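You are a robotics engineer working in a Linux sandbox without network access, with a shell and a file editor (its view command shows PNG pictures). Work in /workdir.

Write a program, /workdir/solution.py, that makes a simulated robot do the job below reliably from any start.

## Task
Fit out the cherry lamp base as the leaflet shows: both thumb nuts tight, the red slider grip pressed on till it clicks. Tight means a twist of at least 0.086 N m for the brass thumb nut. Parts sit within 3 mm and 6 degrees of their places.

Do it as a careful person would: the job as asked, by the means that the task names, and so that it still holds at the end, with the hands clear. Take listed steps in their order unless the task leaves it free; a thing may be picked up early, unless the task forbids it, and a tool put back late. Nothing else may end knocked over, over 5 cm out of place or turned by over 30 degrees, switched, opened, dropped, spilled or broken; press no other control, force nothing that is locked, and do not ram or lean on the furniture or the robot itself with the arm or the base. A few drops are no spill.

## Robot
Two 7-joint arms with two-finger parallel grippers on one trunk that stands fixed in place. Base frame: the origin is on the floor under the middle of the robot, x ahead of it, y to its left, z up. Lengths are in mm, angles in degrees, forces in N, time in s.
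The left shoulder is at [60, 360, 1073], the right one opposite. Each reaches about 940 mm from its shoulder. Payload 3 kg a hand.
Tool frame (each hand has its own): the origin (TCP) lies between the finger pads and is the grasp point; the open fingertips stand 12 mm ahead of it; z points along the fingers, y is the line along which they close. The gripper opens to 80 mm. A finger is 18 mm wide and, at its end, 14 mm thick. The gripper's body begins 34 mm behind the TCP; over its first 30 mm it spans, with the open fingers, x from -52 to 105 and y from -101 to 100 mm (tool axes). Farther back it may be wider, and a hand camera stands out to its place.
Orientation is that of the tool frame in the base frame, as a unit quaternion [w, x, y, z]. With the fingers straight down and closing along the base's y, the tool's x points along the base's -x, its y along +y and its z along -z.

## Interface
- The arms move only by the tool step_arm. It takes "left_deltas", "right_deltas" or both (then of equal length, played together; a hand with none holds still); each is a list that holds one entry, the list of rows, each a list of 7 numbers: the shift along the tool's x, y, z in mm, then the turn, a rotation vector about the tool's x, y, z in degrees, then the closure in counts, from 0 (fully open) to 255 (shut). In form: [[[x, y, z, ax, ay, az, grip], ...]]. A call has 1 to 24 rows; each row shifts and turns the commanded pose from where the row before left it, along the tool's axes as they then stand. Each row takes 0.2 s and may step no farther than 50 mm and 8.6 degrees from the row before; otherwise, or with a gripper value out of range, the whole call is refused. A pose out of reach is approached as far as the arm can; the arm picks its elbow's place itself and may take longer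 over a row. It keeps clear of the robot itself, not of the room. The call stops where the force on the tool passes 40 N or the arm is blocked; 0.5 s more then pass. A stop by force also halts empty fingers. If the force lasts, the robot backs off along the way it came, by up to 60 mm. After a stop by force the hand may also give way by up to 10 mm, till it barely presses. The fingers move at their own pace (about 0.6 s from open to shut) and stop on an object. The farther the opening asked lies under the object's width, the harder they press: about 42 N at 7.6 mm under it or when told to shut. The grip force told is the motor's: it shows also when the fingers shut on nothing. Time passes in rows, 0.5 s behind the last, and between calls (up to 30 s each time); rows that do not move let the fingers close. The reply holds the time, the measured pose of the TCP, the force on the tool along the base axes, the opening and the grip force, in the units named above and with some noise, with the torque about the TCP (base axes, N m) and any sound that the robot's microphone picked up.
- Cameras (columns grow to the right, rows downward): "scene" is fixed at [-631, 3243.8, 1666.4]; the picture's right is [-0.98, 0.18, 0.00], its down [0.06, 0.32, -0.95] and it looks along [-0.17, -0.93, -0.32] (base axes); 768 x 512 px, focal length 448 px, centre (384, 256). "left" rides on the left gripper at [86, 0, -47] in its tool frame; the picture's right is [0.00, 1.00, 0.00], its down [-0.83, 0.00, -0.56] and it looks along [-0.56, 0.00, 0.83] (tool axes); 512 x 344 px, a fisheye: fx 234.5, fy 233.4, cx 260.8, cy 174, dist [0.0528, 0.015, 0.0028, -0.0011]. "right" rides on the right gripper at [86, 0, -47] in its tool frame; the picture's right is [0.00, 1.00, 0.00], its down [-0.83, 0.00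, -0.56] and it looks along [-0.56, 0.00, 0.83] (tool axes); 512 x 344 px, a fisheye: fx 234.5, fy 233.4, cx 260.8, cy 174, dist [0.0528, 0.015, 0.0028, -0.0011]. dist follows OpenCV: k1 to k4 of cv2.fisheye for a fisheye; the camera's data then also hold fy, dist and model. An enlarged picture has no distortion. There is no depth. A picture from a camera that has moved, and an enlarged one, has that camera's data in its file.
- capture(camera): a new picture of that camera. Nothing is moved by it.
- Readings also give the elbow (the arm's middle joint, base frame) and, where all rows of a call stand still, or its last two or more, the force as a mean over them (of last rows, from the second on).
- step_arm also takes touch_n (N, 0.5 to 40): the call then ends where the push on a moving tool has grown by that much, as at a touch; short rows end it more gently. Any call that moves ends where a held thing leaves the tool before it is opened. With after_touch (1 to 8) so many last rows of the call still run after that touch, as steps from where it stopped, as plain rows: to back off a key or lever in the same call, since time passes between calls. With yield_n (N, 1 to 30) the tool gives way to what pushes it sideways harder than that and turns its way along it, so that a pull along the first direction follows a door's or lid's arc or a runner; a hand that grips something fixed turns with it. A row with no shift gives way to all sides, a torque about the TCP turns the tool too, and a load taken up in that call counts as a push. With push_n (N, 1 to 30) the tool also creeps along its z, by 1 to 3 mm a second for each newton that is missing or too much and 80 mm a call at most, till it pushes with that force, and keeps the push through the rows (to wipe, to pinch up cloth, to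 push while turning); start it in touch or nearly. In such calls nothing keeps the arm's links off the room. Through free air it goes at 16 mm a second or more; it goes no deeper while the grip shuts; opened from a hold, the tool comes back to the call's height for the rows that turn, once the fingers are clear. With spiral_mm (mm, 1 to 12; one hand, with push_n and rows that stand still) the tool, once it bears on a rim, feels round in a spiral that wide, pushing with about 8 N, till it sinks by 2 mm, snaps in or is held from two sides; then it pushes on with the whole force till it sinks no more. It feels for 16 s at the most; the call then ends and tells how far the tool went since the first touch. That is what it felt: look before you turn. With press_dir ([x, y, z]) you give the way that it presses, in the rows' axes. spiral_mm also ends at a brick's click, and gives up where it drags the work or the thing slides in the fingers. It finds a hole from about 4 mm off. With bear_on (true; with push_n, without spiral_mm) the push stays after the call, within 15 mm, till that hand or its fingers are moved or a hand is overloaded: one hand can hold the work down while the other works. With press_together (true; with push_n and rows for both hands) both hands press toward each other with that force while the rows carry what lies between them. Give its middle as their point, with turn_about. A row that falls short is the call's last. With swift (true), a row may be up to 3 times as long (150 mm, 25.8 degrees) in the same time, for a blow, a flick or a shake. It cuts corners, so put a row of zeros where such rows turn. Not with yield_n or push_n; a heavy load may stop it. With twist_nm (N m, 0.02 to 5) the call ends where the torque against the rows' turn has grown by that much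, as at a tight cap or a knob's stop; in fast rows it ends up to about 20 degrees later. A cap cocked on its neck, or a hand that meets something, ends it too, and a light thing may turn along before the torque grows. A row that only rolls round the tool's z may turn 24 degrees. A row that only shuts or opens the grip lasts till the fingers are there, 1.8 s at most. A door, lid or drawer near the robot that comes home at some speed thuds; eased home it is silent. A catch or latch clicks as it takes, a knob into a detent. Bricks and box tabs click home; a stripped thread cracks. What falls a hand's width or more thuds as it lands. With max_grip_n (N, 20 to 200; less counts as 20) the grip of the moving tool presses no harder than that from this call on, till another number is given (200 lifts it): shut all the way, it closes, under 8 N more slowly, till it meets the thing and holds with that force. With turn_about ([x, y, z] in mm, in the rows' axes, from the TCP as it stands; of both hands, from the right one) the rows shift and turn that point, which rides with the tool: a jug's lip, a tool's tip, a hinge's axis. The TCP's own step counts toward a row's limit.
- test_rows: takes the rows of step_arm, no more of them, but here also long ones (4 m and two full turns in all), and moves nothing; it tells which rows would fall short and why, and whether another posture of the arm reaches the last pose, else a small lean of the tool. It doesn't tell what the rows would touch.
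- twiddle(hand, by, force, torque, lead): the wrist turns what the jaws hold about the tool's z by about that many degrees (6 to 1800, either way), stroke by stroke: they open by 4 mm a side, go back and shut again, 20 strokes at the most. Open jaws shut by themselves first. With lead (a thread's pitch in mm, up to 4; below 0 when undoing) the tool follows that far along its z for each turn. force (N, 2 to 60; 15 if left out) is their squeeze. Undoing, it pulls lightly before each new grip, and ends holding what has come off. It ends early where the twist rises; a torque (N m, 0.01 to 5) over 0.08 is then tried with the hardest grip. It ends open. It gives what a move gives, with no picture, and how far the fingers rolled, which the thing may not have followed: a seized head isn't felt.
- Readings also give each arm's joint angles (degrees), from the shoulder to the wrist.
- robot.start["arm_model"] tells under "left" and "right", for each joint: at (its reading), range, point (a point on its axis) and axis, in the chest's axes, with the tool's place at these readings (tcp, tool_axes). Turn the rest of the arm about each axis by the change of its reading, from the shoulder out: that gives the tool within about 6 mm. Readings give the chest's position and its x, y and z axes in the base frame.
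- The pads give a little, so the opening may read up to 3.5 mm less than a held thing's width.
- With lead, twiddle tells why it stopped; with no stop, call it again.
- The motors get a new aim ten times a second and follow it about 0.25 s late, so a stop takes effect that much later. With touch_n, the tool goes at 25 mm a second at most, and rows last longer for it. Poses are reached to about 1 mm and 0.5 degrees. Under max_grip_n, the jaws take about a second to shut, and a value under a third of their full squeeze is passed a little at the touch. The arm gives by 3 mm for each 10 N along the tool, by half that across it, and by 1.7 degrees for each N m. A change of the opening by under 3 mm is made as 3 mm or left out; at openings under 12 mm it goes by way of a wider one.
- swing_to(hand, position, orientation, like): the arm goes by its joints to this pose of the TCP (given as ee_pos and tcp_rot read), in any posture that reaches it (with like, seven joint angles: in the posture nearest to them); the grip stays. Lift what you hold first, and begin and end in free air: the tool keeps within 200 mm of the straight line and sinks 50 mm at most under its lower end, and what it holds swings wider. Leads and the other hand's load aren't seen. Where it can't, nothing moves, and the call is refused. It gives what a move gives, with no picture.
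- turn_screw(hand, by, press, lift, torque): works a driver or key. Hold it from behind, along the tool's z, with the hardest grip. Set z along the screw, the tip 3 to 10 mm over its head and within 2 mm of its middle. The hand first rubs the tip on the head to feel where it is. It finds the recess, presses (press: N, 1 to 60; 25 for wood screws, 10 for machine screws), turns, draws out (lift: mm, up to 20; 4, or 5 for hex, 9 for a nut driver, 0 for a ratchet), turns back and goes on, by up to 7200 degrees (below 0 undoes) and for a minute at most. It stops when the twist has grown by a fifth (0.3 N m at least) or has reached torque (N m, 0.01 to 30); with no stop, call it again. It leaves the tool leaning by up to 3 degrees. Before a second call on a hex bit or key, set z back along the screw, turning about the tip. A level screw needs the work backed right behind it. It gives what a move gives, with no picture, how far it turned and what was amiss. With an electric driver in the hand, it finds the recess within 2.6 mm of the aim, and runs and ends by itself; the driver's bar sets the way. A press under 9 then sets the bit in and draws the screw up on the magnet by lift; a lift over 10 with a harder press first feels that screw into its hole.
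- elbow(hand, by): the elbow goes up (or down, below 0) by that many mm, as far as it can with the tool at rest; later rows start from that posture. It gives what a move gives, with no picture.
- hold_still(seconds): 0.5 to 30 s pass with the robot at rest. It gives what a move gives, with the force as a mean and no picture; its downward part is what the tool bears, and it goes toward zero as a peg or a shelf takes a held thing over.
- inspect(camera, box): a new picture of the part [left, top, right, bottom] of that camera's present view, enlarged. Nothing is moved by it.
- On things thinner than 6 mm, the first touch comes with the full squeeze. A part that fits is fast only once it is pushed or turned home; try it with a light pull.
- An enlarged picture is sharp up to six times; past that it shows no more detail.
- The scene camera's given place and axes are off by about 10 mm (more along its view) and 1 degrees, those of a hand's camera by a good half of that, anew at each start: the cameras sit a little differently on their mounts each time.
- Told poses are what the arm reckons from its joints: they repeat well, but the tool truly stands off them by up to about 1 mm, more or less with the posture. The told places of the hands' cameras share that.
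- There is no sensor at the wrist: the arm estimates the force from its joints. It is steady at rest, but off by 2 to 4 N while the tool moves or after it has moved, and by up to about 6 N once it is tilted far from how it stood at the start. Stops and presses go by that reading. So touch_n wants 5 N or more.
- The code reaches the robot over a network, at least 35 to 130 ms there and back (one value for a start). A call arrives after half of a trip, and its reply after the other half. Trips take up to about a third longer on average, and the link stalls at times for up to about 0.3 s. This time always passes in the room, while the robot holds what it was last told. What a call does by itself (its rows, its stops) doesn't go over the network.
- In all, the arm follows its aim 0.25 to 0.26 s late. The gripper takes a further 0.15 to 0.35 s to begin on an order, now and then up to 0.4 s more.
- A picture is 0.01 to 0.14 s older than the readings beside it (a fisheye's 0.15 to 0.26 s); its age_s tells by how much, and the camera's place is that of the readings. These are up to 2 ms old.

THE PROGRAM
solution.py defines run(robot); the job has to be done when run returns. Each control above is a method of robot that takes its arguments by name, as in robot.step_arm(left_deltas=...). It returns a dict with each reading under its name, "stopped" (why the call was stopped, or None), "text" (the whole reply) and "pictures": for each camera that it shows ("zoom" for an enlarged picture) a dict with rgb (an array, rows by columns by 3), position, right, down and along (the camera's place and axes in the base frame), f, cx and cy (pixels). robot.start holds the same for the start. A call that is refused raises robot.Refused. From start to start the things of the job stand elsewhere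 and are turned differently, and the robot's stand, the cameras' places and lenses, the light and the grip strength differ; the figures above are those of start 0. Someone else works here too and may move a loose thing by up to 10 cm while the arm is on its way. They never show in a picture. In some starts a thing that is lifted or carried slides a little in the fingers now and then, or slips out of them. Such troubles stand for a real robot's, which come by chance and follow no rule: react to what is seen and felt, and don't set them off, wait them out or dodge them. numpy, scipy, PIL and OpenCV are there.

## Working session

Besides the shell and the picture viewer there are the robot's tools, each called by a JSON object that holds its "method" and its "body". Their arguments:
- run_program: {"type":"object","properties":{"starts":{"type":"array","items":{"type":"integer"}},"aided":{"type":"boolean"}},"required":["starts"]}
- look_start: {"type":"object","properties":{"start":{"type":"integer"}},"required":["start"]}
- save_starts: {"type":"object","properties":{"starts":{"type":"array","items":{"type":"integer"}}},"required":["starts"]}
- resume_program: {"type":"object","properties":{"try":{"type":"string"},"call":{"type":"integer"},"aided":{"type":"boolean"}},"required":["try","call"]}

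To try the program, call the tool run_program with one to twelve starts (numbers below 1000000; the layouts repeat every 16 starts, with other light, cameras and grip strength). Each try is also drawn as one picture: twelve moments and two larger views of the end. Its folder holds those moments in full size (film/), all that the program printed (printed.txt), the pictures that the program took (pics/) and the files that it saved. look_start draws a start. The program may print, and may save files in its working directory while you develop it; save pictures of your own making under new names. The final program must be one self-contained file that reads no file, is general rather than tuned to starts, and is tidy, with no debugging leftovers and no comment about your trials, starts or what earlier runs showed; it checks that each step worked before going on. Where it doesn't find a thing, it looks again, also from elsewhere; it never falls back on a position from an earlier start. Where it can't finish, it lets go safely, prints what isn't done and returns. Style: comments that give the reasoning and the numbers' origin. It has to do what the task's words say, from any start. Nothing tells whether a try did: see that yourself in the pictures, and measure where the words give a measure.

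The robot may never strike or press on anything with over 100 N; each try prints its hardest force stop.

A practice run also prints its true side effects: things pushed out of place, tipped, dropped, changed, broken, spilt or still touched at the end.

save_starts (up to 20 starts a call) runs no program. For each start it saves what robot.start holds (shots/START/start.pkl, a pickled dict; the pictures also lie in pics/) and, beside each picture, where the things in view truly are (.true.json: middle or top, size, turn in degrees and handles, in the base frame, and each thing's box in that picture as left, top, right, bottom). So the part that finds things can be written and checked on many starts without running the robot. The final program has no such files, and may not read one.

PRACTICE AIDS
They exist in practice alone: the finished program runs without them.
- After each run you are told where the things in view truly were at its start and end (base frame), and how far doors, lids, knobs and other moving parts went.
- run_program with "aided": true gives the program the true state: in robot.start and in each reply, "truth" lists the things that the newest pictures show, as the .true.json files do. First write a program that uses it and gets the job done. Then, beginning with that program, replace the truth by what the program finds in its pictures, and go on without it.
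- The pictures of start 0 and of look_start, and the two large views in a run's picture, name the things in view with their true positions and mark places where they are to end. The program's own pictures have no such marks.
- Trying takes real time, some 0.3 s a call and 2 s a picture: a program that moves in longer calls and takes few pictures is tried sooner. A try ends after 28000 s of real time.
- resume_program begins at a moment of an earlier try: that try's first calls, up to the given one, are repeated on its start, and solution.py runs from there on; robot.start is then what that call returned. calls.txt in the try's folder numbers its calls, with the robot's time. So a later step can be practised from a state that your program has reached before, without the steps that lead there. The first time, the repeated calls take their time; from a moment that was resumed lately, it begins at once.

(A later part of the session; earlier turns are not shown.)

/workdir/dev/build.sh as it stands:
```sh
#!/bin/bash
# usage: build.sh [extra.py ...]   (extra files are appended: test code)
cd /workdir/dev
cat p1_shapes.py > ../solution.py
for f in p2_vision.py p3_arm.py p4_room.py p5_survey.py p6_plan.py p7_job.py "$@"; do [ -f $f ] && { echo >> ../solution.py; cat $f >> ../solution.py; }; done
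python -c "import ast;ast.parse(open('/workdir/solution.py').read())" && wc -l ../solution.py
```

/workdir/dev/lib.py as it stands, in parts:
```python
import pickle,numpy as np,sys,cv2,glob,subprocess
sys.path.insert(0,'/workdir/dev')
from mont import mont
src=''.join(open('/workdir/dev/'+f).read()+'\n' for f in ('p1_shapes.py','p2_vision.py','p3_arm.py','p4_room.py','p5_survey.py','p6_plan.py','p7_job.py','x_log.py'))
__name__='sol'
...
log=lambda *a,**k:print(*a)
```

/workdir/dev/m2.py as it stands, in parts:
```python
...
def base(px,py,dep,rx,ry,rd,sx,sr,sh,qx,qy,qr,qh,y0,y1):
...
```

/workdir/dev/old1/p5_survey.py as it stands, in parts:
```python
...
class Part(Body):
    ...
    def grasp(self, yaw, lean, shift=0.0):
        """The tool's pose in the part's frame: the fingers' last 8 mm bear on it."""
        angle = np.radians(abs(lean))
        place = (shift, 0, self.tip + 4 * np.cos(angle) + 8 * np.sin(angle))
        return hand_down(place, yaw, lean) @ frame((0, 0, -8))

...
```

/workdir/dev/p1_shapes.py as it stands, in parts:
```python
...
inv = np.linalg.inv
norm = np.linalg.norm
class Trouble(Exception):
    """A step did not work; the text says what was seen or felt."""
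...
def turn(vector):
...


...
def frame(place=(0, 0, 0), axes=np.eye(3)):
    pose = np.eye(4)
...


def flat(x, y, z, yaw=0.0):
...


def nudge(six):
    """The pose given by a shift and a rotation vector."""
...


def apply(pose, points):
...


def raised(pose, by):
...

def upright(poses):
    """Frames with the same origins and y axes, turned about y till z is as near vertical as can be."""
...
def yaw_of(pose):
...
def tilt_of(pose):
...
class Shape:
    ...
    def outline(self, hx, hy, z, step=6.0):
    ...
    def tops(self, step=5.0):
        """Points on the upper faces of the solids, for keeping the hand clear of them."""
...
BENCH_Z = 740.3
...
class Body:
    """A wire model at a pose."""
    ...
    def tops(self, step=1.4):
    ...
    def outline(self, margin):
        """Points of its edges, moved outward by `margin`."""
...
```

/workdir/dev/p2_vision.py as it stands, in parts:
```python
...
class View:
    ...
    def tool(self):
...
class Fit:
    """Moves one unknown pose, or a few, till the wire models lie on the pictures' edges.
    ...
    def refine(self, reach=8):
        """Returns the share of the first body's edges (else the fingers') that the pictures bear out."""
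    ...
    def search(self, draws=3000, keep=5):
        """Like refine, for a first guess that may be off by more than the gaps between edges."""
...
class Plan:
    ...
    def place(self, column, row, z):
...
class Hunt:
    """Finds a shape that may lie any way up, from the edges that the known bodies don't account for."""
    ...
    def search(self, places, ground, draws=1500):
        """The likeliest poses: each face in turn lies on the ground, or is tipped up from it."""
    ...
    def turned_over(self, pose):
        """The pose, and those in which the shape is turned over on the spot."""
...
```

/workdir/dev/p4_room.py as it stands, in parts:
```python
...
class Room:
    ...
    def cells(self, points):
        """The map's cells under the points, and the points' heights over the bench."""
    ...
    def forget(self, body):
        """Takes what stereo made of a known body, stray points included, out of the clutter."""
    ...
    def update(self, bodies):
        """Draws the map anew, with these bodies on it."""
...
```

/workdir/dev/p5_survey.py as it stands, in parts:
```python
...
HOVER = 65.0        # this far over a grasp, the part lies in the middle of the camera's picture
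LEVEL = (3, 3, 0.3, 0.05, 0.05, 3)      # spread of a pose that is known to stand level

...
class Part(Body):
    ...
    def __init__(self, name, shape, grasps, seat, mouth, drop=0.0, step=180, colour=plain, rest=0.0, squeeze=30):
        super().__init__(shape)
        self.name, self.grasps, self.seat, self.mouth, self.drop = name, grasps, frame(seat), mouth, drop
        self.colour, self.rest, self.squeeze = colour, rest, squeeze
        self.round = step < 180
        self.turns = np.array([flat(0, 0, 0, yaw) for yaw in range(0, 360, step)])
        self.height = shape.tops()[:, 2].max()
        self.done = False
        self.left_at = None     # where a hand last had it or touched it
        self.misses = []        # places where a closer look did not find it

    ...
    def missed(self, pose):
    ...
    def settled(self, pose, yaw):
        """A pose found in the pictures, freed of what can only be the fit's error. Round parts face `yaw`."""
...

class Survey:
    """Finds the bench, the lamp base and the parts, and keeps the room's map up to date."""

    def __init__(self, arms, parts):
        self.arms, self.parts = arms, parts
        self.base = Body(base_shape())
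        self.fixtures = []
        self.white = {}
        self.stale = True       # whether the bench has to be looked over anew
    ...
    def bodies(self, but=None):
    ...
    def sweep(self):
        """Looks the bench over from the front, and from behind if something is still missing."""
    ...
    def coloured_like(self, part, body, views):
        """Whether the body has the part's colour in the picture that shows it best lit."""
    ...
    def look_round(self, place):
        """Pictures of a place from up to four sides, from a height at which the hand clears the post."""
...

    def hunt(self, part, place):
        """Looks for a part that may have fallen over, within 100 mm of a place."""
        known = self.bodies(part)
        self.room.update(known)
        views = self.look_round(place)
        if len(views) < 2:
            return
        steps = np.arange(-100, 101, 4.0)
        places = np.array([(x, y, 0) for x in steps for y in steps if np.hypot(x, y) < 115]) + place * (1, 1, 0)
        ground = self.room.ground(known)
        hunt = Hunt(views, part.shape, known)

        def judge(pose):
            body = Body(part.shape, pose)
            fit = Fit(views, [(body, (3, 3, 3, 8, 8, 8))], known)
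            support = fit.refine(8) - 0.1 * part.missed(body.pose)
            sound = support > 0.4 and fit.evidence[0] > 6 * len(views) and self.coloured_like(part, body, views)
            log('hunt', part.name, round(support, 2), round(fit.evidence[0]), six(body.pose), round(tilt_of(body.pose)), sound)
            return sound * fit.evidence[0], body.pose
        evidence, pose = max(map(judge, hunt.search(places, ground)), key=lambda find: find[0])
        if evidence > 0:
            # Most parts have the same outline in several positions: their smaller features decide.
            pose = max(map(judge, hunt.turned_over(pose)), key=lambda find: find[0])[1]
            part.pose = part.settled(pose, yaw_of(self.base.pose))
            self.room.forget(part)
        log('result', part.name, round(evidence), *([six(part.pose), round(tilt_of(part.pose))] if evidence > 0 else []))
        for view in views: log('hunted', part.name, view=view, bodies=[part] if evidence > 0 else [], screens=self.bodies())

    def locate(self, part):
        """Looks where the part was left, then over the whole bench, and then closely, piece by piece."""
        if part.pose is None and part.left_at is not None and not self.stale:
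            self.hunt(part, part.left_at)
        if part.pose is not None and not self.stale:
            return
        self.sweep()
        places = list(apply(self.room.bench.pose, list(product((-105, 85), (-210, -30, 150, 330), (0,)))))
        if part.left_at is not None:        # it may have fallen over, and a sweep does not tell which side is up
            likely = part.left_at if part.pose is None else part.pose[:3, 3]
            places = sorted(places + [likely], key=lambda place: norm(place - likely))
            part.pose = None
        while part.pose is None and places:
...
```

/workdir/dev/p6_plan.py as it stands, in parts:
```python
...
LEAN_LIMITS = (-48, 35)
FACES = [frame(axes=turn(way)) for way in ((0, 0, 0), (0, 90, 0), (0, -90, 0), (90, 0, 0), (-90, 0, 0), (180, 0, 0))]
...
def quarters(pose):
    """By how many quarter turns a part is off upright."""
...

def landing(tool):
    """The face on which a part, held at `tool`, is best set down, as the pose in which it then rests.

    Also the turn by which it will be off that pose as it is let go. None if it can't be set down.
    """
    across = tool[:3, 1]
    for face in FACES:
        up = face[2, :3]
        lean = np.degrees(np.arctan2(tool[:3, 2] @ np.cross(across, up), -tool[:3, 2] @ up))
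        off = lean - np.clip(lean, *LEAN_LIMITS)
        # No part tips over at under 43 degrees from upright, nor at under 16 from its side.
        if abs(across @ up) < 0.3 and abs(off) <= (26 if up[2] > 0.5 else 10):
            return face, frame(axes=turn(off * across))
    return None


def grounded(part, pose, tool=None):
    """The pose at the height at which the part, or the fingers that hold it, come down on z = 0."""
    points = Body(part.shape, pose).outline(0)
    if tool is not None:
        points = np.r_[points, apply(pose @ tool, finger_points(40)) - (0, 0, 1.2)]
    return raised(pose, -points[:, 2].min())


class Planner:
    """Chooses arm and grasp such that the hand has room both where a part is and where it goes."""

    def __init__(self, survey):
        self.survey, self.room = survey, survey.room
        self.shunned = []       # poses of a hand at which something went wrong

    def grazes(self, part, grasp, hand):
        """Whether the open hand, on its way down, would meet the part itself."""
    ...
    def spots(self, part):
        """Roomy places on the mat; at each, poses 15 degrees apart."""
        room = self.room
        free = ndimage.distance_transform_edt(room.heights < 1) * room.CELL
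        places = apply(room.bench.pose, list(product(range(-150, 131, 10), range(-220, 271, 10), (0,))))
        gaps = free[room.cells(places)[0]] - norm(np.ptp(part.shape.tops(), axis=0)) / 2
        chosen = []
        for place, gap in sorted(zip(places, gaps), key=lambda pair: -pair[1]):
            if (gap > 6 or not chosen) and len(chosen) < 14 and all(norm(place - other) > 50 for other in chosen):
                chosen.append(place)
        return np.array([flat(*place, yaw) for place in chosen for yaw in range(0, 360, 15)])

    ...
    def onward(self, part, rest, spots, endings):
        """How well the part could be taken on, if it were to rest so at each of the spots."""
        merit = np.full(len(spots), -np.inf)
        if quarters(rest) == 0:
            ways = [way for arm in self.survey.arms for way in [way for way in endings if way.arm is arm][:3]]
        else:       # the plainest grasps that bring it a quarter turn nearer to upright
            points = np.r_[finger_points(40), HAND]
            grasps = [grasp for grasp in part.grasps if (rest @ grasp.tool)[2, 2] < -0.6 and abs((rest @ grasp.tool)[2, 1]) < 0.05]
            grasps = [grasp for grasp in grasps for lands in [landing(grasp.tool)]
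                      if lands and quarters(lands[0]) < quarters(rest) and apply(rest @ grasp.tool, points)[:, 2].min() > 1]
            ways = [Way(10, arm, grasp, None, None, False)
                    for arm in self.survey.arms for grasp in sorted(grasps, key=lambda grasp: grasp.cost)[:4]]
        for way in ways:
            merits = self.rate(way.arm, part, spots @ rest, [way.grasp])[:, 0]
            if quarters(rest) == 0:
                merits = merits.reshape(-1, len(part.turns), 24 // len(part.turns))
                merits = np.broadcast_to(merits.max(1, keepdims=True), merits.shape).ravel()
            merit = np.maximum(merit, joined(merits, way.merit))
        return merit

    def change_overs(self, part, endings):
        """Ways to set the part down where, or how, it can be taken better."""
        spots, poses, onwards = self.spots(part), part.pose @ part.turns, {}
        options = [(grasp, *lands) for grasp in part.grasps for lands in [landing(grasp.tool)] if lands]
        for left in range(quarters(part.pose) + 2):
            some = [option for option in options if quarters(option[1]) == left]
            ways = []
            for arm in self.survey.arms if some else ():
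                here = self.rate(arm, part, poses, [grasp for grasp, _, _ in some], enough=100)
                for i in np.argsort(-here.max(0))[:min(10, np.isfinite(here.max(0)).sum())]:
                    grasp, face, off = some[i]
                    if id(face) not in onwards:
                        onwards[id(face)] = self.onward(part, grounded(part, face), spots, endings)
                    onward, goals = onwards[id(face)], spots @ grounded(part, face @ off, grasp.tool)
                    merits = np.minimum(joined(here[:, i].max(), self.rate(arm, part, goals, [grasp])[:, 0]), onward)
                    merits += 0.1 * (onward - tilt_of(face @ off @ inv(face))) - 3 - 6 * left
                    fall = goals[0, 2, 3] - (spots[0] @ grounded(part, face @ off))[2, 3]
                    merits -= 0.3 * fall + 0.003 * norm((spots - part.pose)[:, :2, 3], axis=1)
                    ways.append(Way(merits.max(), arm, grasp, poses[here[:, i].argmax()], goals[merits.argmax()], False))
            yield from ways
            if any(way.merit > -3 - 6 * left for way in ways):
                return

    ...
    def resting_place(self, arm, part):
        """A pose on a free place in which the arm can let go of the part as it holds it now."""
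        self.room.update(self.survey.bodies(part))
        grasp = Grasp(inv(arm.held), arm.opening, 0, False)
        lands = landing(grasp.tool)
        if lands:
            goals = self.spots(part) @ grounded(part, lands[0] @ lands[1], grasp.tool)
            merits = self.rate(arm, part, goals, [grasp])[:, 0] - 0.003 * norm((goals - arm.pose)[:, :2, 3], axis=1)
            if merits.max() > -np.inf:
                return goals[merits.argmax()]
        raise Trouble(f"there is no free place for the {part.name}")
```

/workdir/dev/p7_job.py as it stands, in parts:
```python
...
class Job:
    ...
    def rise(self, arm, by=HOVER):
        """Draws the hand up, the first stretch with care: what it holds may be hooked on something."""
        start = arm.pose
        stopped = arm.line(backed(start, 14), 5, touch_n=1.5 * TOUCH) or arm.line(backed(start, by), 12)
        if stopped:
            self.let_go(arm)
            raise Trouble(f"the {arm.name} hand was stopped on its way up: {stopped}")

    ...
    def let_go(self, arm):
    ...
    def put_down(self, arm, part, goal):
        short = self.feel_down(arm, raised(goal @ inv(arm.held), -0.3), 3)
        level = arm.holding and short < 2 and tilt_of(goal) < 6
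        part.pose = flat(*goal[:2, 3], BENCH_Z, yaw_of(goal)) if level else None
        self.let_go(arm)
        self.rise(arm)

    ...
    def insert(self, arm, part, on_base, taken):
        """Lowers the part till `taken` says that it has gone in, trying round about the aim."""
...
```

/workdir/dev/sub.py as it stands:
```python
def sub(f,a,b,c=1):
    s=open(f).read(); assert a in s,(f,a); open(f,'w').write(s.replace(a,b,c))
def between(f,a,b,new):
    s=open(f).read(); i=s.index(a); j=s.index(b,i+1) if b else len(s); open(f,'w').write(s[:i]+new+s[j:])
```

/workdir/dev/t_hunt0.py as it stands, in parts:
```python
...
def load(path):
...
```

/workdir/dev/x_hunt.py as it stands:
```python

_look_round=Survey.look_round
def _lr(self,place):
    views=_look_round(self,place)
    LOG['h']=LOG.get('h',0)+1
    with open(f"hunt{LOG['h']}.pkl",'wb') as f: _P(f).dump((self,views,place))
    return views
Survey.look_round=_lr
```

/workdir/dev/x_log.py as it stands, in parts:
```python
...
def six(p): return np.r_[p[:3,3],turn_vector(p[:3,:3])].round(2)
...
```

```bash
cd /workdir/dev; cat > /tmp/e1.py <<'E'
import sys; sys.path.insert(0,'/workdir/dev')
from sub import *
f='p6_plan.py'
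between(f,'def landing(tool):','def grounded(','''def landing(part, tool):
    """The face on which a part, held at `tool`, is best set down, as the pose in which it then rests.

    Also the turn by which it will be off that pose as it is let go. None if it can't be set down.
    """
    across = tool[:3, 1]
    for face in FACES:
        up = face[2, :3]
        ahead = np.cross(across, up)
        lean = np.degrees(np.arctan2(tool[:3, 2] @ ahead, -tool[:3, 2] @ up))
        off = lean - np.clip(lean, *LEAN_LIMITS)
        tips_at = np.degrees(np.arctan2(abs(ahead) @ part.size, abs(up) @ part.size))
        if abs(across @ up) < 0.3 and abs(off) <= min(0.6 * tips_at, 26 if up[2] > 0.5 else 10):
            return face, frame(axes=turn(off * across))
    return None


''')
sub(f,'''class Planner:''','''def toppled(part, pose):
    """The pose in which a part comes to rest on the bench, when it is let go a little off level."""
    face = max(FACES, key=lambda face: face[2, :3] @ pose[2, :3])
    return raised(grounded(part, flat(*pose[:2, 3], 0, yaw_of(pose @ inv(face))) @ face), BENCH_Z)


class Planner:''')
sub(f,'[landing(grasp.tool)]\n','[landing(part, grasp.tool)]\n')
sub(f,'[landing(grasp.tool)] if','[landing(part, grasp.tool)] if')
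sub(f,'lands = landing(grasp.tool)','lands = landing(part, grasp.tool)')
sub(f,'range(-150, 131, 10)','range(-140, 131, 10)')
f='p7_job.py'
between(f,'        level = arm.holding','        self.let_go(arm)','''        # Which way up a part has landed is checked by a new search, once it should be upright.
        sure = arm.holding and short < 2 and (tilt_of(goal) < 6 or quarters(goal))
        part.pose = toppled(part, goal) if sure else None
''')
f='p5_survey.py'
sub(f,'''        self.height = shape.tops()[:, 2].max()
''','''        self.height = shape.tops()[:, 2].max()
        self.size = np.r_[np.ptp(shape.tops()[:, :2], axis=0), self.height]
''')
between(f,'    def hunt(self, part, place):',None,'''    def hunt(self, part, place):
        """Looks for a part that may have fallen over, within 115 mm of a place.

        Returns how well the pictures bear out the likeliest pose, and that pose.
        """
        known = self.bodies(part)
        self.room.update(known)
        views = self.look_round(place)
        if len(views) < 2:
            return 0, None
        steps = np.arange(-100, 101, 4.0)
        places = np.array([(x, y, 0) for x in steps for y in steps if np.hypot(x, y) < 115]) + place * (1, 1, 0)
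        ground = self.room.ground(known)
        hunt = Hunt(views, part.shape, known)

        def judge(pose):
            body = Body(part.shape, pose)
            fit = Fit(views, [(body, (3, 3, 3, 8, 8, 8))], known)
            support = fit.refine(8) - 0.1 * part.missed(body.pose)
            sound = support > 0.4 and fit.evidence[0] > 6 * len(views) and self.coloured_like(part, body, views)
            log('hunt', part.name, round(support, 2), round(fit.evidence[0]), six(body.pose), round(tilt_of(body.pose)), borne(body, ground), sound)
            # The edges of the bench and the leaflet fit some pose too, but hardly one that a part could keep.
            trust = sound * (1.0 if borne(body, ground) else 0.7)
            return trust * fit.evidence[0], trust * support, body.pose
        evidence, support, pose = max(map(judge, hunt.search(places, ground)), key=lambda find: find[0])
        if evidence == 0:
            log('result', part.name, 0)
            return 0, None
        # Most parts have the same outline in several positions: their smaller features decide.
        pose = part.settled(max(map(judge, hunt.turned_over(pose)), key=lambda find: find[0])[2], yaw_of(self.base.pose))
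        log('result', part.name, round(evidence), round(support, 2), six(pose), round(tilt_of(pose)))
        for view in views: log('hunted', part.name, view=view, bodies=[Body(part.shape, pose)], screens=self.bodies() + [Body(part.shape, pose)])
        return support, pose

    def locate(self, part):
        """Looks where the part was left, then over the whole bench, and then closely, piece by piece."""
        if part.pose is not None and not self.stale:
            return
        finds = [self.hunt(part, part.left_at) if part.left_at is not None and not self.stale else (0, None)]
        if finds[0][0] < FOUND:
            self.sweep()
            if part.pose is not None and part.left_at is None:
                return
            places = list(apply(self.room.bench.pose, list(product((-105, 85), (-210, -30, 150, 330), (0,)))))
            if part.left_at is not None:    # it may have fallen over, and a sweep does not tell which side is up
                places.sort(key=lambda place: norm(place - part.left_at))
                places = ([] if part.pose is None else [part.pose[:3, 3]]) + places
            while places and finds[-1][0] < FOUND:
                finds.append(self.hunt(part, places.pop(0)))
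        part.pose = max(finds, key=lambda find: find[0])[1]
        if part.pose is None:
            raise Trouble(f"the {part.name} is not to be seen")
        self.room.forget(part)
''')
sub(f,'''class Survey:''','''def borne(body, ground):
    """Whether the body's middle lies over the points at which it meets the ground, give or take 3 mm."""
    points = body.outline(0)
    feet = points[points[:, 2] - ground(points) < 3.5, :2].astype(np.float32)
    return len(feet) > 0 and cv2.pointPolygonTest(cv2.convexHull(feet), tuple(points.mean(0)[:2]), True) > -3


class Survey:''')
sub(f,'''LEVEL = (3,''','''FOUND = 0.47        # of a fallen part's edges; chance reaches about 0.43, the part itself 0.5 to 0.8
LEVEL = (3,''')
E
python /tmp/e1.py; grep -n "np.ptp(part.shape.tops" p*.py; cat t_hunt0.py lib.py; cat t_tumble.py
```

```text
p5_survey.py:289:        for part in sorted(parts, key=lambda part: -np.ptp(part.shape.tops(), axis=0).max()):
p5_survey.py:291:            yaws = [0] if part.round else np.arange(0, 180, 110 / np.ptp(part.shape.tops()[:, 0]) + 1)
p6_plan.py:96:        gaps = free[room.cells(places)[0]] - norm(np.ptp(part.shape.tops(), axis=0)) / 2
from lib import *
def load(path):
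    class U(pickle.Unpickler):
        def persistent_load(self,p): return None if p[0]=='robot' else globals().get(p[1])
    return U(open(path,'rb')).load()
if sys.argv[0].endswith('t_hunt0.py'):
    sv,views,part,truth=load('/workdir/runs/035_start1/drop1.pkl')
    print(truth)
import pickle,numpy as np,sys,cv2,glob,subprocess
sys.path.insert(0,'/workdir/dev')
from mont import mont
src=''.join(open('/workdir/dev/'+f).read()+'\n' for f in ('p1_shapes.py','p2_vision.py','p3_arm.py','p4_room.py','p5_survey.py','p6_plan.py','p7_job.py','x_log.py'))
__name__='sol'
exec(compile(src,'sol','exec'),globals())
class R: start=None
def overlay(view,bodies,screens=None):
    im=np.ascontiguousarray((255*(view.rgb[...,::-1]/255)**0.7).astype(np.uint8))
    for b in bodies:
        p=apply(b.pose,b.edges(view.pose[:3,3])); p=p[view.sees(p[:,::2],bodies if screens is None else screens).all(1)]
        for q in view.project(p): cv2.polylines(im,[(q[1:4]*16).astype(np.int32)],False,(0,255,0),1,cv2.LINE_AA,4)
    return im[::-1,::-1]
class A: pass
def lv(run,n):
    f=glob.glob(f'/workdir/runs/{run:03d}_*/o{n:03d}_*.pkl')[0]; d=pickle.load(open(f,'rb'))
    a=A(); a.camera_error=d['error']; a.camera_mount=d['mount']
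    return View(d['data'],a,d['opening']),d
log=lambda *a,**k:print(*a)
# planner on random resting poses near the base
from t_hunt import *
import lib
def world(s):
    sv,views,part,truth=load(f'/workdir/runs/035_start{s}/drop1.pkl'); fresh(sv); return sv
from scipy.spatial import ConvexHull
def rest_poses(part):
    faces={'pocket liner':[(0,0,0),(90,0,0),(0,90,0),(180,0,0)],'dimmer module':[(0,0,0),(90,0,0),(180,0,0)],'dimmer insert':[(0,0,0),(180,0,0),(90,0,0)],
     'switch plate':[(0,0,0),(180,0,0)],'thumb nut':[(0,0,0),(0,90,0)],'slider grip':[(0,0,0),(0,90,0),(180,0,0),(90,0,0)],'pierced dome':[(0,0,0),(0,90,0),(180,0,0)]}
    return faces[part.name]
if sys.argv[0].endswith('t_tumble.py'):
    sv=world(int(sys.argv[1])); pl=Planner(sv); lines=[]
    pl.plan.__func__.__globals__['log']=lambda *a,**k:lines.append(a)
    for p in sv.parts: p.pose=None
    for i,part in enumerate(sv.parts):
        if str(i) in sys.argv[2]:
          for face in rest_poses(part):
            out=[]
            for where in ('free','front0','front45','front90','top'):
                yaw={'front45':45,'front90':90}.get(where,0)
                pose=flat(0,0,0,yaw)@frame(axes=turn(face)); pts=Body(part.shape,pose).outline(0)
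                y={'free':-150,'top':0}.get(where,-53.8-0.5-pts[:,1].max())
                pose=sv.base.pose@frame((20 if where!='top' else 0,y if where!='top' else 45,-BASE_HEIGHT*(where!='top')-pts[:,2].min()))@pose
                if where=='top': pose=sv.base.pose@frame((60,55,-pts[:,2].min()))@flat(0,0,0,60)@frame(axes=turn(face))
                part.pose=pose; t0=time.time()
                try: w=pl.plan(part); assert w; out.append(f"{where}:{w.merit:.0f}{'S' if w.final else '>%.0f'%tilt_of(w.goal)}({time.time()-t0:.0f}s)")
                except AssertionError as t: out.append(where+':NONE')
            print(part.name,face,*out,flush=True)
        part.pose=sv.base.pose@part.seat; part.done=True
```

```bash
cd /workdir/dev; python - <<'E'
from sub import *
f='p5_survey.py'
sub(f,'''        part.pose = max(finds, key=lambda find: find[0])[1]
        if part.pose is None:
            raise Trouble(f"the {part.name} is not to be seen")
        self.room.forget(part)
''','''        support, part.pose = max(finds, key=lambda find: find[0])
        if part.pose is None:
            raise Trouble(f"the {part.name} is not to be seen")
        if support >= FOUND:
            self.room.forget(part)
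''')
sub(f,"key=lambda part: -np.ptp(part.shape.tops(), axis=0).max())","key=lambda part: -part.size.max())")
sub(f,"110 / np.ptp(part.shape.tops()[:, 0]) + 1","110 / part.size[0] + 1")
sub('p6_plan.py',"norm(np.ptp(part.shape.tops(), axis=0)) / 2","norm(part.size) / 2")
E
cat > t_borne.py <<'E'
from t_hunt0 import *
import re
for run in ('037_start1','037_start4','037_start8'):
    L=open(f'/workdir/runs/{run}/log.txt').read().split('\n'); n=0; out=[]
    for l in L:
        if '] result' in l:
            n+=1
            m=re.search(r'result (\w+ \w+) (\d+) \[(.*)\] (\d+)',l)
            if not m: continue
            try: sv,views,place=load(f'/workdir/runs/{run}/hunt{n}.pkl')
            except Exception as e: continue
            part=[p for p in sv.parts if p.name==m[1] and not p.done][0]
            pose=nudge(np.array(m[3].split(),float))
            out.append(f"{m[1].split()[1]}:{m[4]}:{pose[0,3]:.0f}:{int(borne(Body(part.shape,pose),sv.room.ground(sv.bodies(part))))}")
    print(run,*out)
E
python t_borne.py
```

```text
037_start1 liner:0:650:1 module:0:814:1 insert:0:724:1 plate:15:746:0 nut:0:651:1 nut:0:696:1 nut:80:700:1 nut:74:695:1 nut:76:696:1 nut:88:632:1 nut:0:584:1 nut:88:594:1 nut:0:584:1 nut:84:656:1 nut:89:652:1 nut:0:657:1 grip:90:649:1 grip:89:597:1 grip:94:603:1 grip:179:572:1 grip:89:562:1 grip:179:575:1 grip:90:571:1 grip:0:574:1 grip:0:645:1 grip:0:755:1 dome:0:650:1 dome:178:649:1 dome:90:574:1 dome:0:565:1
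037_start4 liner:0:719:1 module:53:899:0 module:51:901:0 module:53:899:0 module:47:891:0 module:159:920:0 module:53:900:0 module:53:895:0 module:127:942:1 module:52:898:0 module:124:942:1 module:128:942:1 module:53:897:0 module:47:888:0 module:49:893:0 module:132:932:0
037_start8 liner:178:817:1 liner:180:683:1 liner:90:573:1 liner:0:572:1 module:29:745:1 insert:179:668:1 insert:180:536:1 insert:63:909:1 insert:111:830:0 insert:90:532:1 insert:132:923:0 insert:105:915:0 insert:106:913:0 insert:118:918:0 insert:131:523:0 insert:85:514:1 insert:118:921:0 insert:118:918:0 insert:127:923:0 insert:67:520:1
```

```bash
cd /workdir/dev; (python t_plan.py 0 1 2 3 4 5 6 7 > /tmp/pa.txt 2>&1 &  python t_plan.py 8 9 10 11 12 13 14 15 > /tmp/pb.txt 2>&1; wait); cat /tmp/pa.txt /tmp/pb.txt | grep -vE "^found" | sed -E 's/ +/ /g' | awk '/=====|TROUBLE|MISSING|WRONG|times|Error/{print;next} {if ($6<6 || $NF!="seat") print}' | cut -c1-190
```

```text
===== 0
plan pocket liner left merit 8.7 w 42.6 cost 0.7905694150420949 at [ 2. 0. 30.] leans 0 0 yaws -19 165 clear [8. 8.] elbow [0. 0.] to (array([736., 51.]), 0)
plan dimmer module left merit 8.5 w 56.0 cost 0.0 at [ 0. 0. 36.] leans 0 0 yaws -85 90 clear [12. 12.] elbow [ 0. -25.] to (array([566., -38.]), 0)
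times 15.7 26.1
===== 1
times 15.6 5.6
===== 2
plan pocket liner left merit 7.8 w 67.0 cost 0.0 at [-0. -2. 32.] leans 17 17 yaws 11 0 clear [ 8. 12.] elbow [0. 0.] to (array([752., 13.]), 0)
times 15.8 18.2
===== 3
plan thumb nut left merit 4.2 w 15.8 cost 2.0 at [-4. 0. 18.] leans 28 28 yaws -15 -15 clear [12. 12.] elbow [0. 0.] to (array([731., 34.]), 0)
plan slider grip left merit 7.6 w 11.9 cost 0.7905694150420949 at [-0. -2. 14.] leans 0 0 yaws 130 -15 clear [ 3. 12.] elbow [25. 0.] to (array([701., 44.]), 0)
times 15.0 25.1
===== 4
plan pocket liner left merit 8.4 w 42.6 cost 0.0 at [ 0. 0. 30.] leans 0 0 yaws -16 120 clear [12. 12.] elbow [ 0. 25.] to (array([631., 62.]), 0)
plan thumb nut right merit 8.5 w 15.8 cost 0.0 at [-1. 0. 14.] leans 10 10 yaws 0 0 clear [ 8. 12.] elbow [0. 0.] to (array([ 581., -398.]), 0)
times 16.3 18.6
===== 5
times 15.3 3.4
===== 6
plan pocket liner right merit 7.4 w 42.6 cost 0.0 at [-3. 0. 32.] leans 24 24 yaws 29 0 clear [12. 12.] elbow [0. 0.] to (array([771., -17.]), 0)
times 15.8 12.1
===== 7
plan dimmer module left merit 8.6 w 56.0 cost 0.0 at [ 0. 0. 36.] leans 0 0 yaws -7 -120 clear [12. 12.] elbow [0. 0.] to (array([680., 62.]), 0)
plan dimmer insert right merit 8.1 w 66.8 cost 0.0 at [-0. -2. 16.] leans 14 14 yaws -49 -30 clear [ 8. 12.] elbow [ 0. -25.] to (array([ 581., -428.]), 0)
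times 15.1 20.9
===== 8
plan pocket liner left merit 8.7 w 42.6 cost 0.0 at [-1. 0. 31.] leans 8 8 yaws -65 0 clear [12. 12.] elbow [0. 0.] to (array([761., -8.]), 0)
times 15.5 17.0
===== 9
MISSING thumb nut [[880.0, -236.0, 745.0]]
plan pocket liner left merit 5.5 w 42.6 cost 0.0 at [-4. 0. 32.] leans 33 33 yaws -52 0 clear [12. 12.] elbow [0. 0.] to (array([632., -48.]), 0)
plan thumb nut right merit -5.0 w 15.8 cost 5.118033988749895 at [-3. 0. 20.] leans 14 14 yaws 175 0 clear [ 2. 12.] elbow [0. 0.] to (array([ 582., -208.]), 0)
plan slider grip left merit 12.4 w 26.7 cost 0.0 at [ 0. 0. 14.] leans 0 0 yaws 19 -15 clear [12. 12.] elbow [0. 0.] to (array([702., 52.]), 0)
times 16.0 35.8
===== 10
MISSING thumb nut [[636.0, -48.0, 745.0]]
MISSING pierced dome [[579.0, -228.0, 758.0]]
plan pocket liner left merit 7.1 w 42.6 cost 0.0 at [ 2. 0. 32.] leans 17 17 yaws 136 0 clear [12. 12.] elbow [50. 0.] to (array([630., 63.]), 0)
times 17.3 12.3
===== 11
plan pocket liner left merit 8.7 w 42.6 cost 0.0 at [ 0. 0. 30.] leans 0 0 yaws -4 150 clear [ 8. 12.] elbow [0. 0.] to (array([681., 62.]), 0)
plan dimmer insert left merit -13.9 w 66.8 cost 2.790569415042095 at [-0. -1. 19.] leans 28 28 yaws 24 -30 clear [ 0. 12.] elbow [0. 0.] to (array([731., 12.]), 0)
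plan thumb nut right merit 2.9 w 15.8 cost 0.7905694150420949 at [-4. 0. 14.] leans 8 8 yaws 0 -15 clear [ 2. 12.] elbow [0. 0.] to (array([ 662., -428.]), 0)
times 15.6 30.1
===== 12
plan dimmer insert left merit 5.2 w 34.4 cost 0.0 at [ 4. 0. 16.] leans 33 33 yaws 126 75 clear [12. 12.] elbow [-25. 0.] to (array([762., 13.]), 0)
plan thumb nut right merit 9.9 w 15.8 cost 0.0 at [-1. 0. 14.] leans 5 5 yaws -90 0 clear [12. 12.] elbow [0. 0.] to (array([ 642., -427.]), 0)
plan slider grip right merit -5.4 w 11.9 cost 6.5 at [-1. -4. 22.] leans 28 28 yaws -6 -14 clear [ 3. 12.] elbow [0. 0.] to (array([762., 13.]), 0)
times 15.2 27.2
===== 13
plan switch plate left merit 0.3 w 20.5 cost 3.0 at [-44. 4. 17.] leans 33 33 yaws 135 120 clear [ 8. 12.] elbow [-25. 0.] to (array([628., 206.]), 0)
times 14.1 26.5
===== 14
MISSING thumb nut [[764.0, -371.0, 745.0]]
plan thumb nut right merit 3.8 w 15.8 cost 2.0 at [-3. 0. 18.] leans 24 24 yaws -90 0 clear [ 8. 12.] elbow [-25. 0.] to (array([ 560., -398.]), 0)
plan thumb nut right merit 9.1 w 15.8 cost 1.118033988749895 at [-5. 0. 13.] leans 0 0 yaws -81 0 clear [ 5. 12.] elbow [0. 0.] to (array([ 610., -358.]), 0)
times 16.6 22.0
===== 15
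MISSING thumb nut [[888.0, -224.0, 745.0]]
plan thumb nut right merit 1.9 w 15.8 cost 1.118033988749895 at [-7. 0. 15.] leans 12 12 yaws 0 0 clear [ 2. 12.] elbow [0. 0.] to (array([ 671., -378.]), 0)
plan thumb nut right merit -10.7 w 15.8 cost 4.5 at [ 2. 1. 17.] leans 13 13 yaws 173 14 clear [ 1. 12.] elbow [0. 0.] to (array([ 671., -378.]), 0)
times 16.7 32.2
```

```bash
cd /workdir/dev; python - <<'E'
from sub import *
f='p5_survey.py'
between(f,'''            support = fit.refine(8) - 0.1 * part.missed(body.pose)''','''        evidence, support, pose = max(''','''            # The edges of the bench and the leaflet fit some pose too, but hardly one that a part could keep.
            support = fit.refine(8) - 0.1 * part.missed(body.pose) - 0.1 * (not borne(body, ground))
            sound = (support > 0.4 and fit.evidence[0] > 6 * len(views) and self.coloured_like(part, body, views)
                     and not self.room.boards[self.room.cells(body.outline(0).mean(0))[0]])
            log('hunt', part.name, round(support, 2), round(fit.evidence[0]), six(body.pose), round(tilt_of(body.pose)), borne(body, ground), sound)
            return sound * fit.evidence[0], support, body.pose
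''')
E
./build.sh x_log.py x_hunt.py
```

```text
2252 ../solution.py
```

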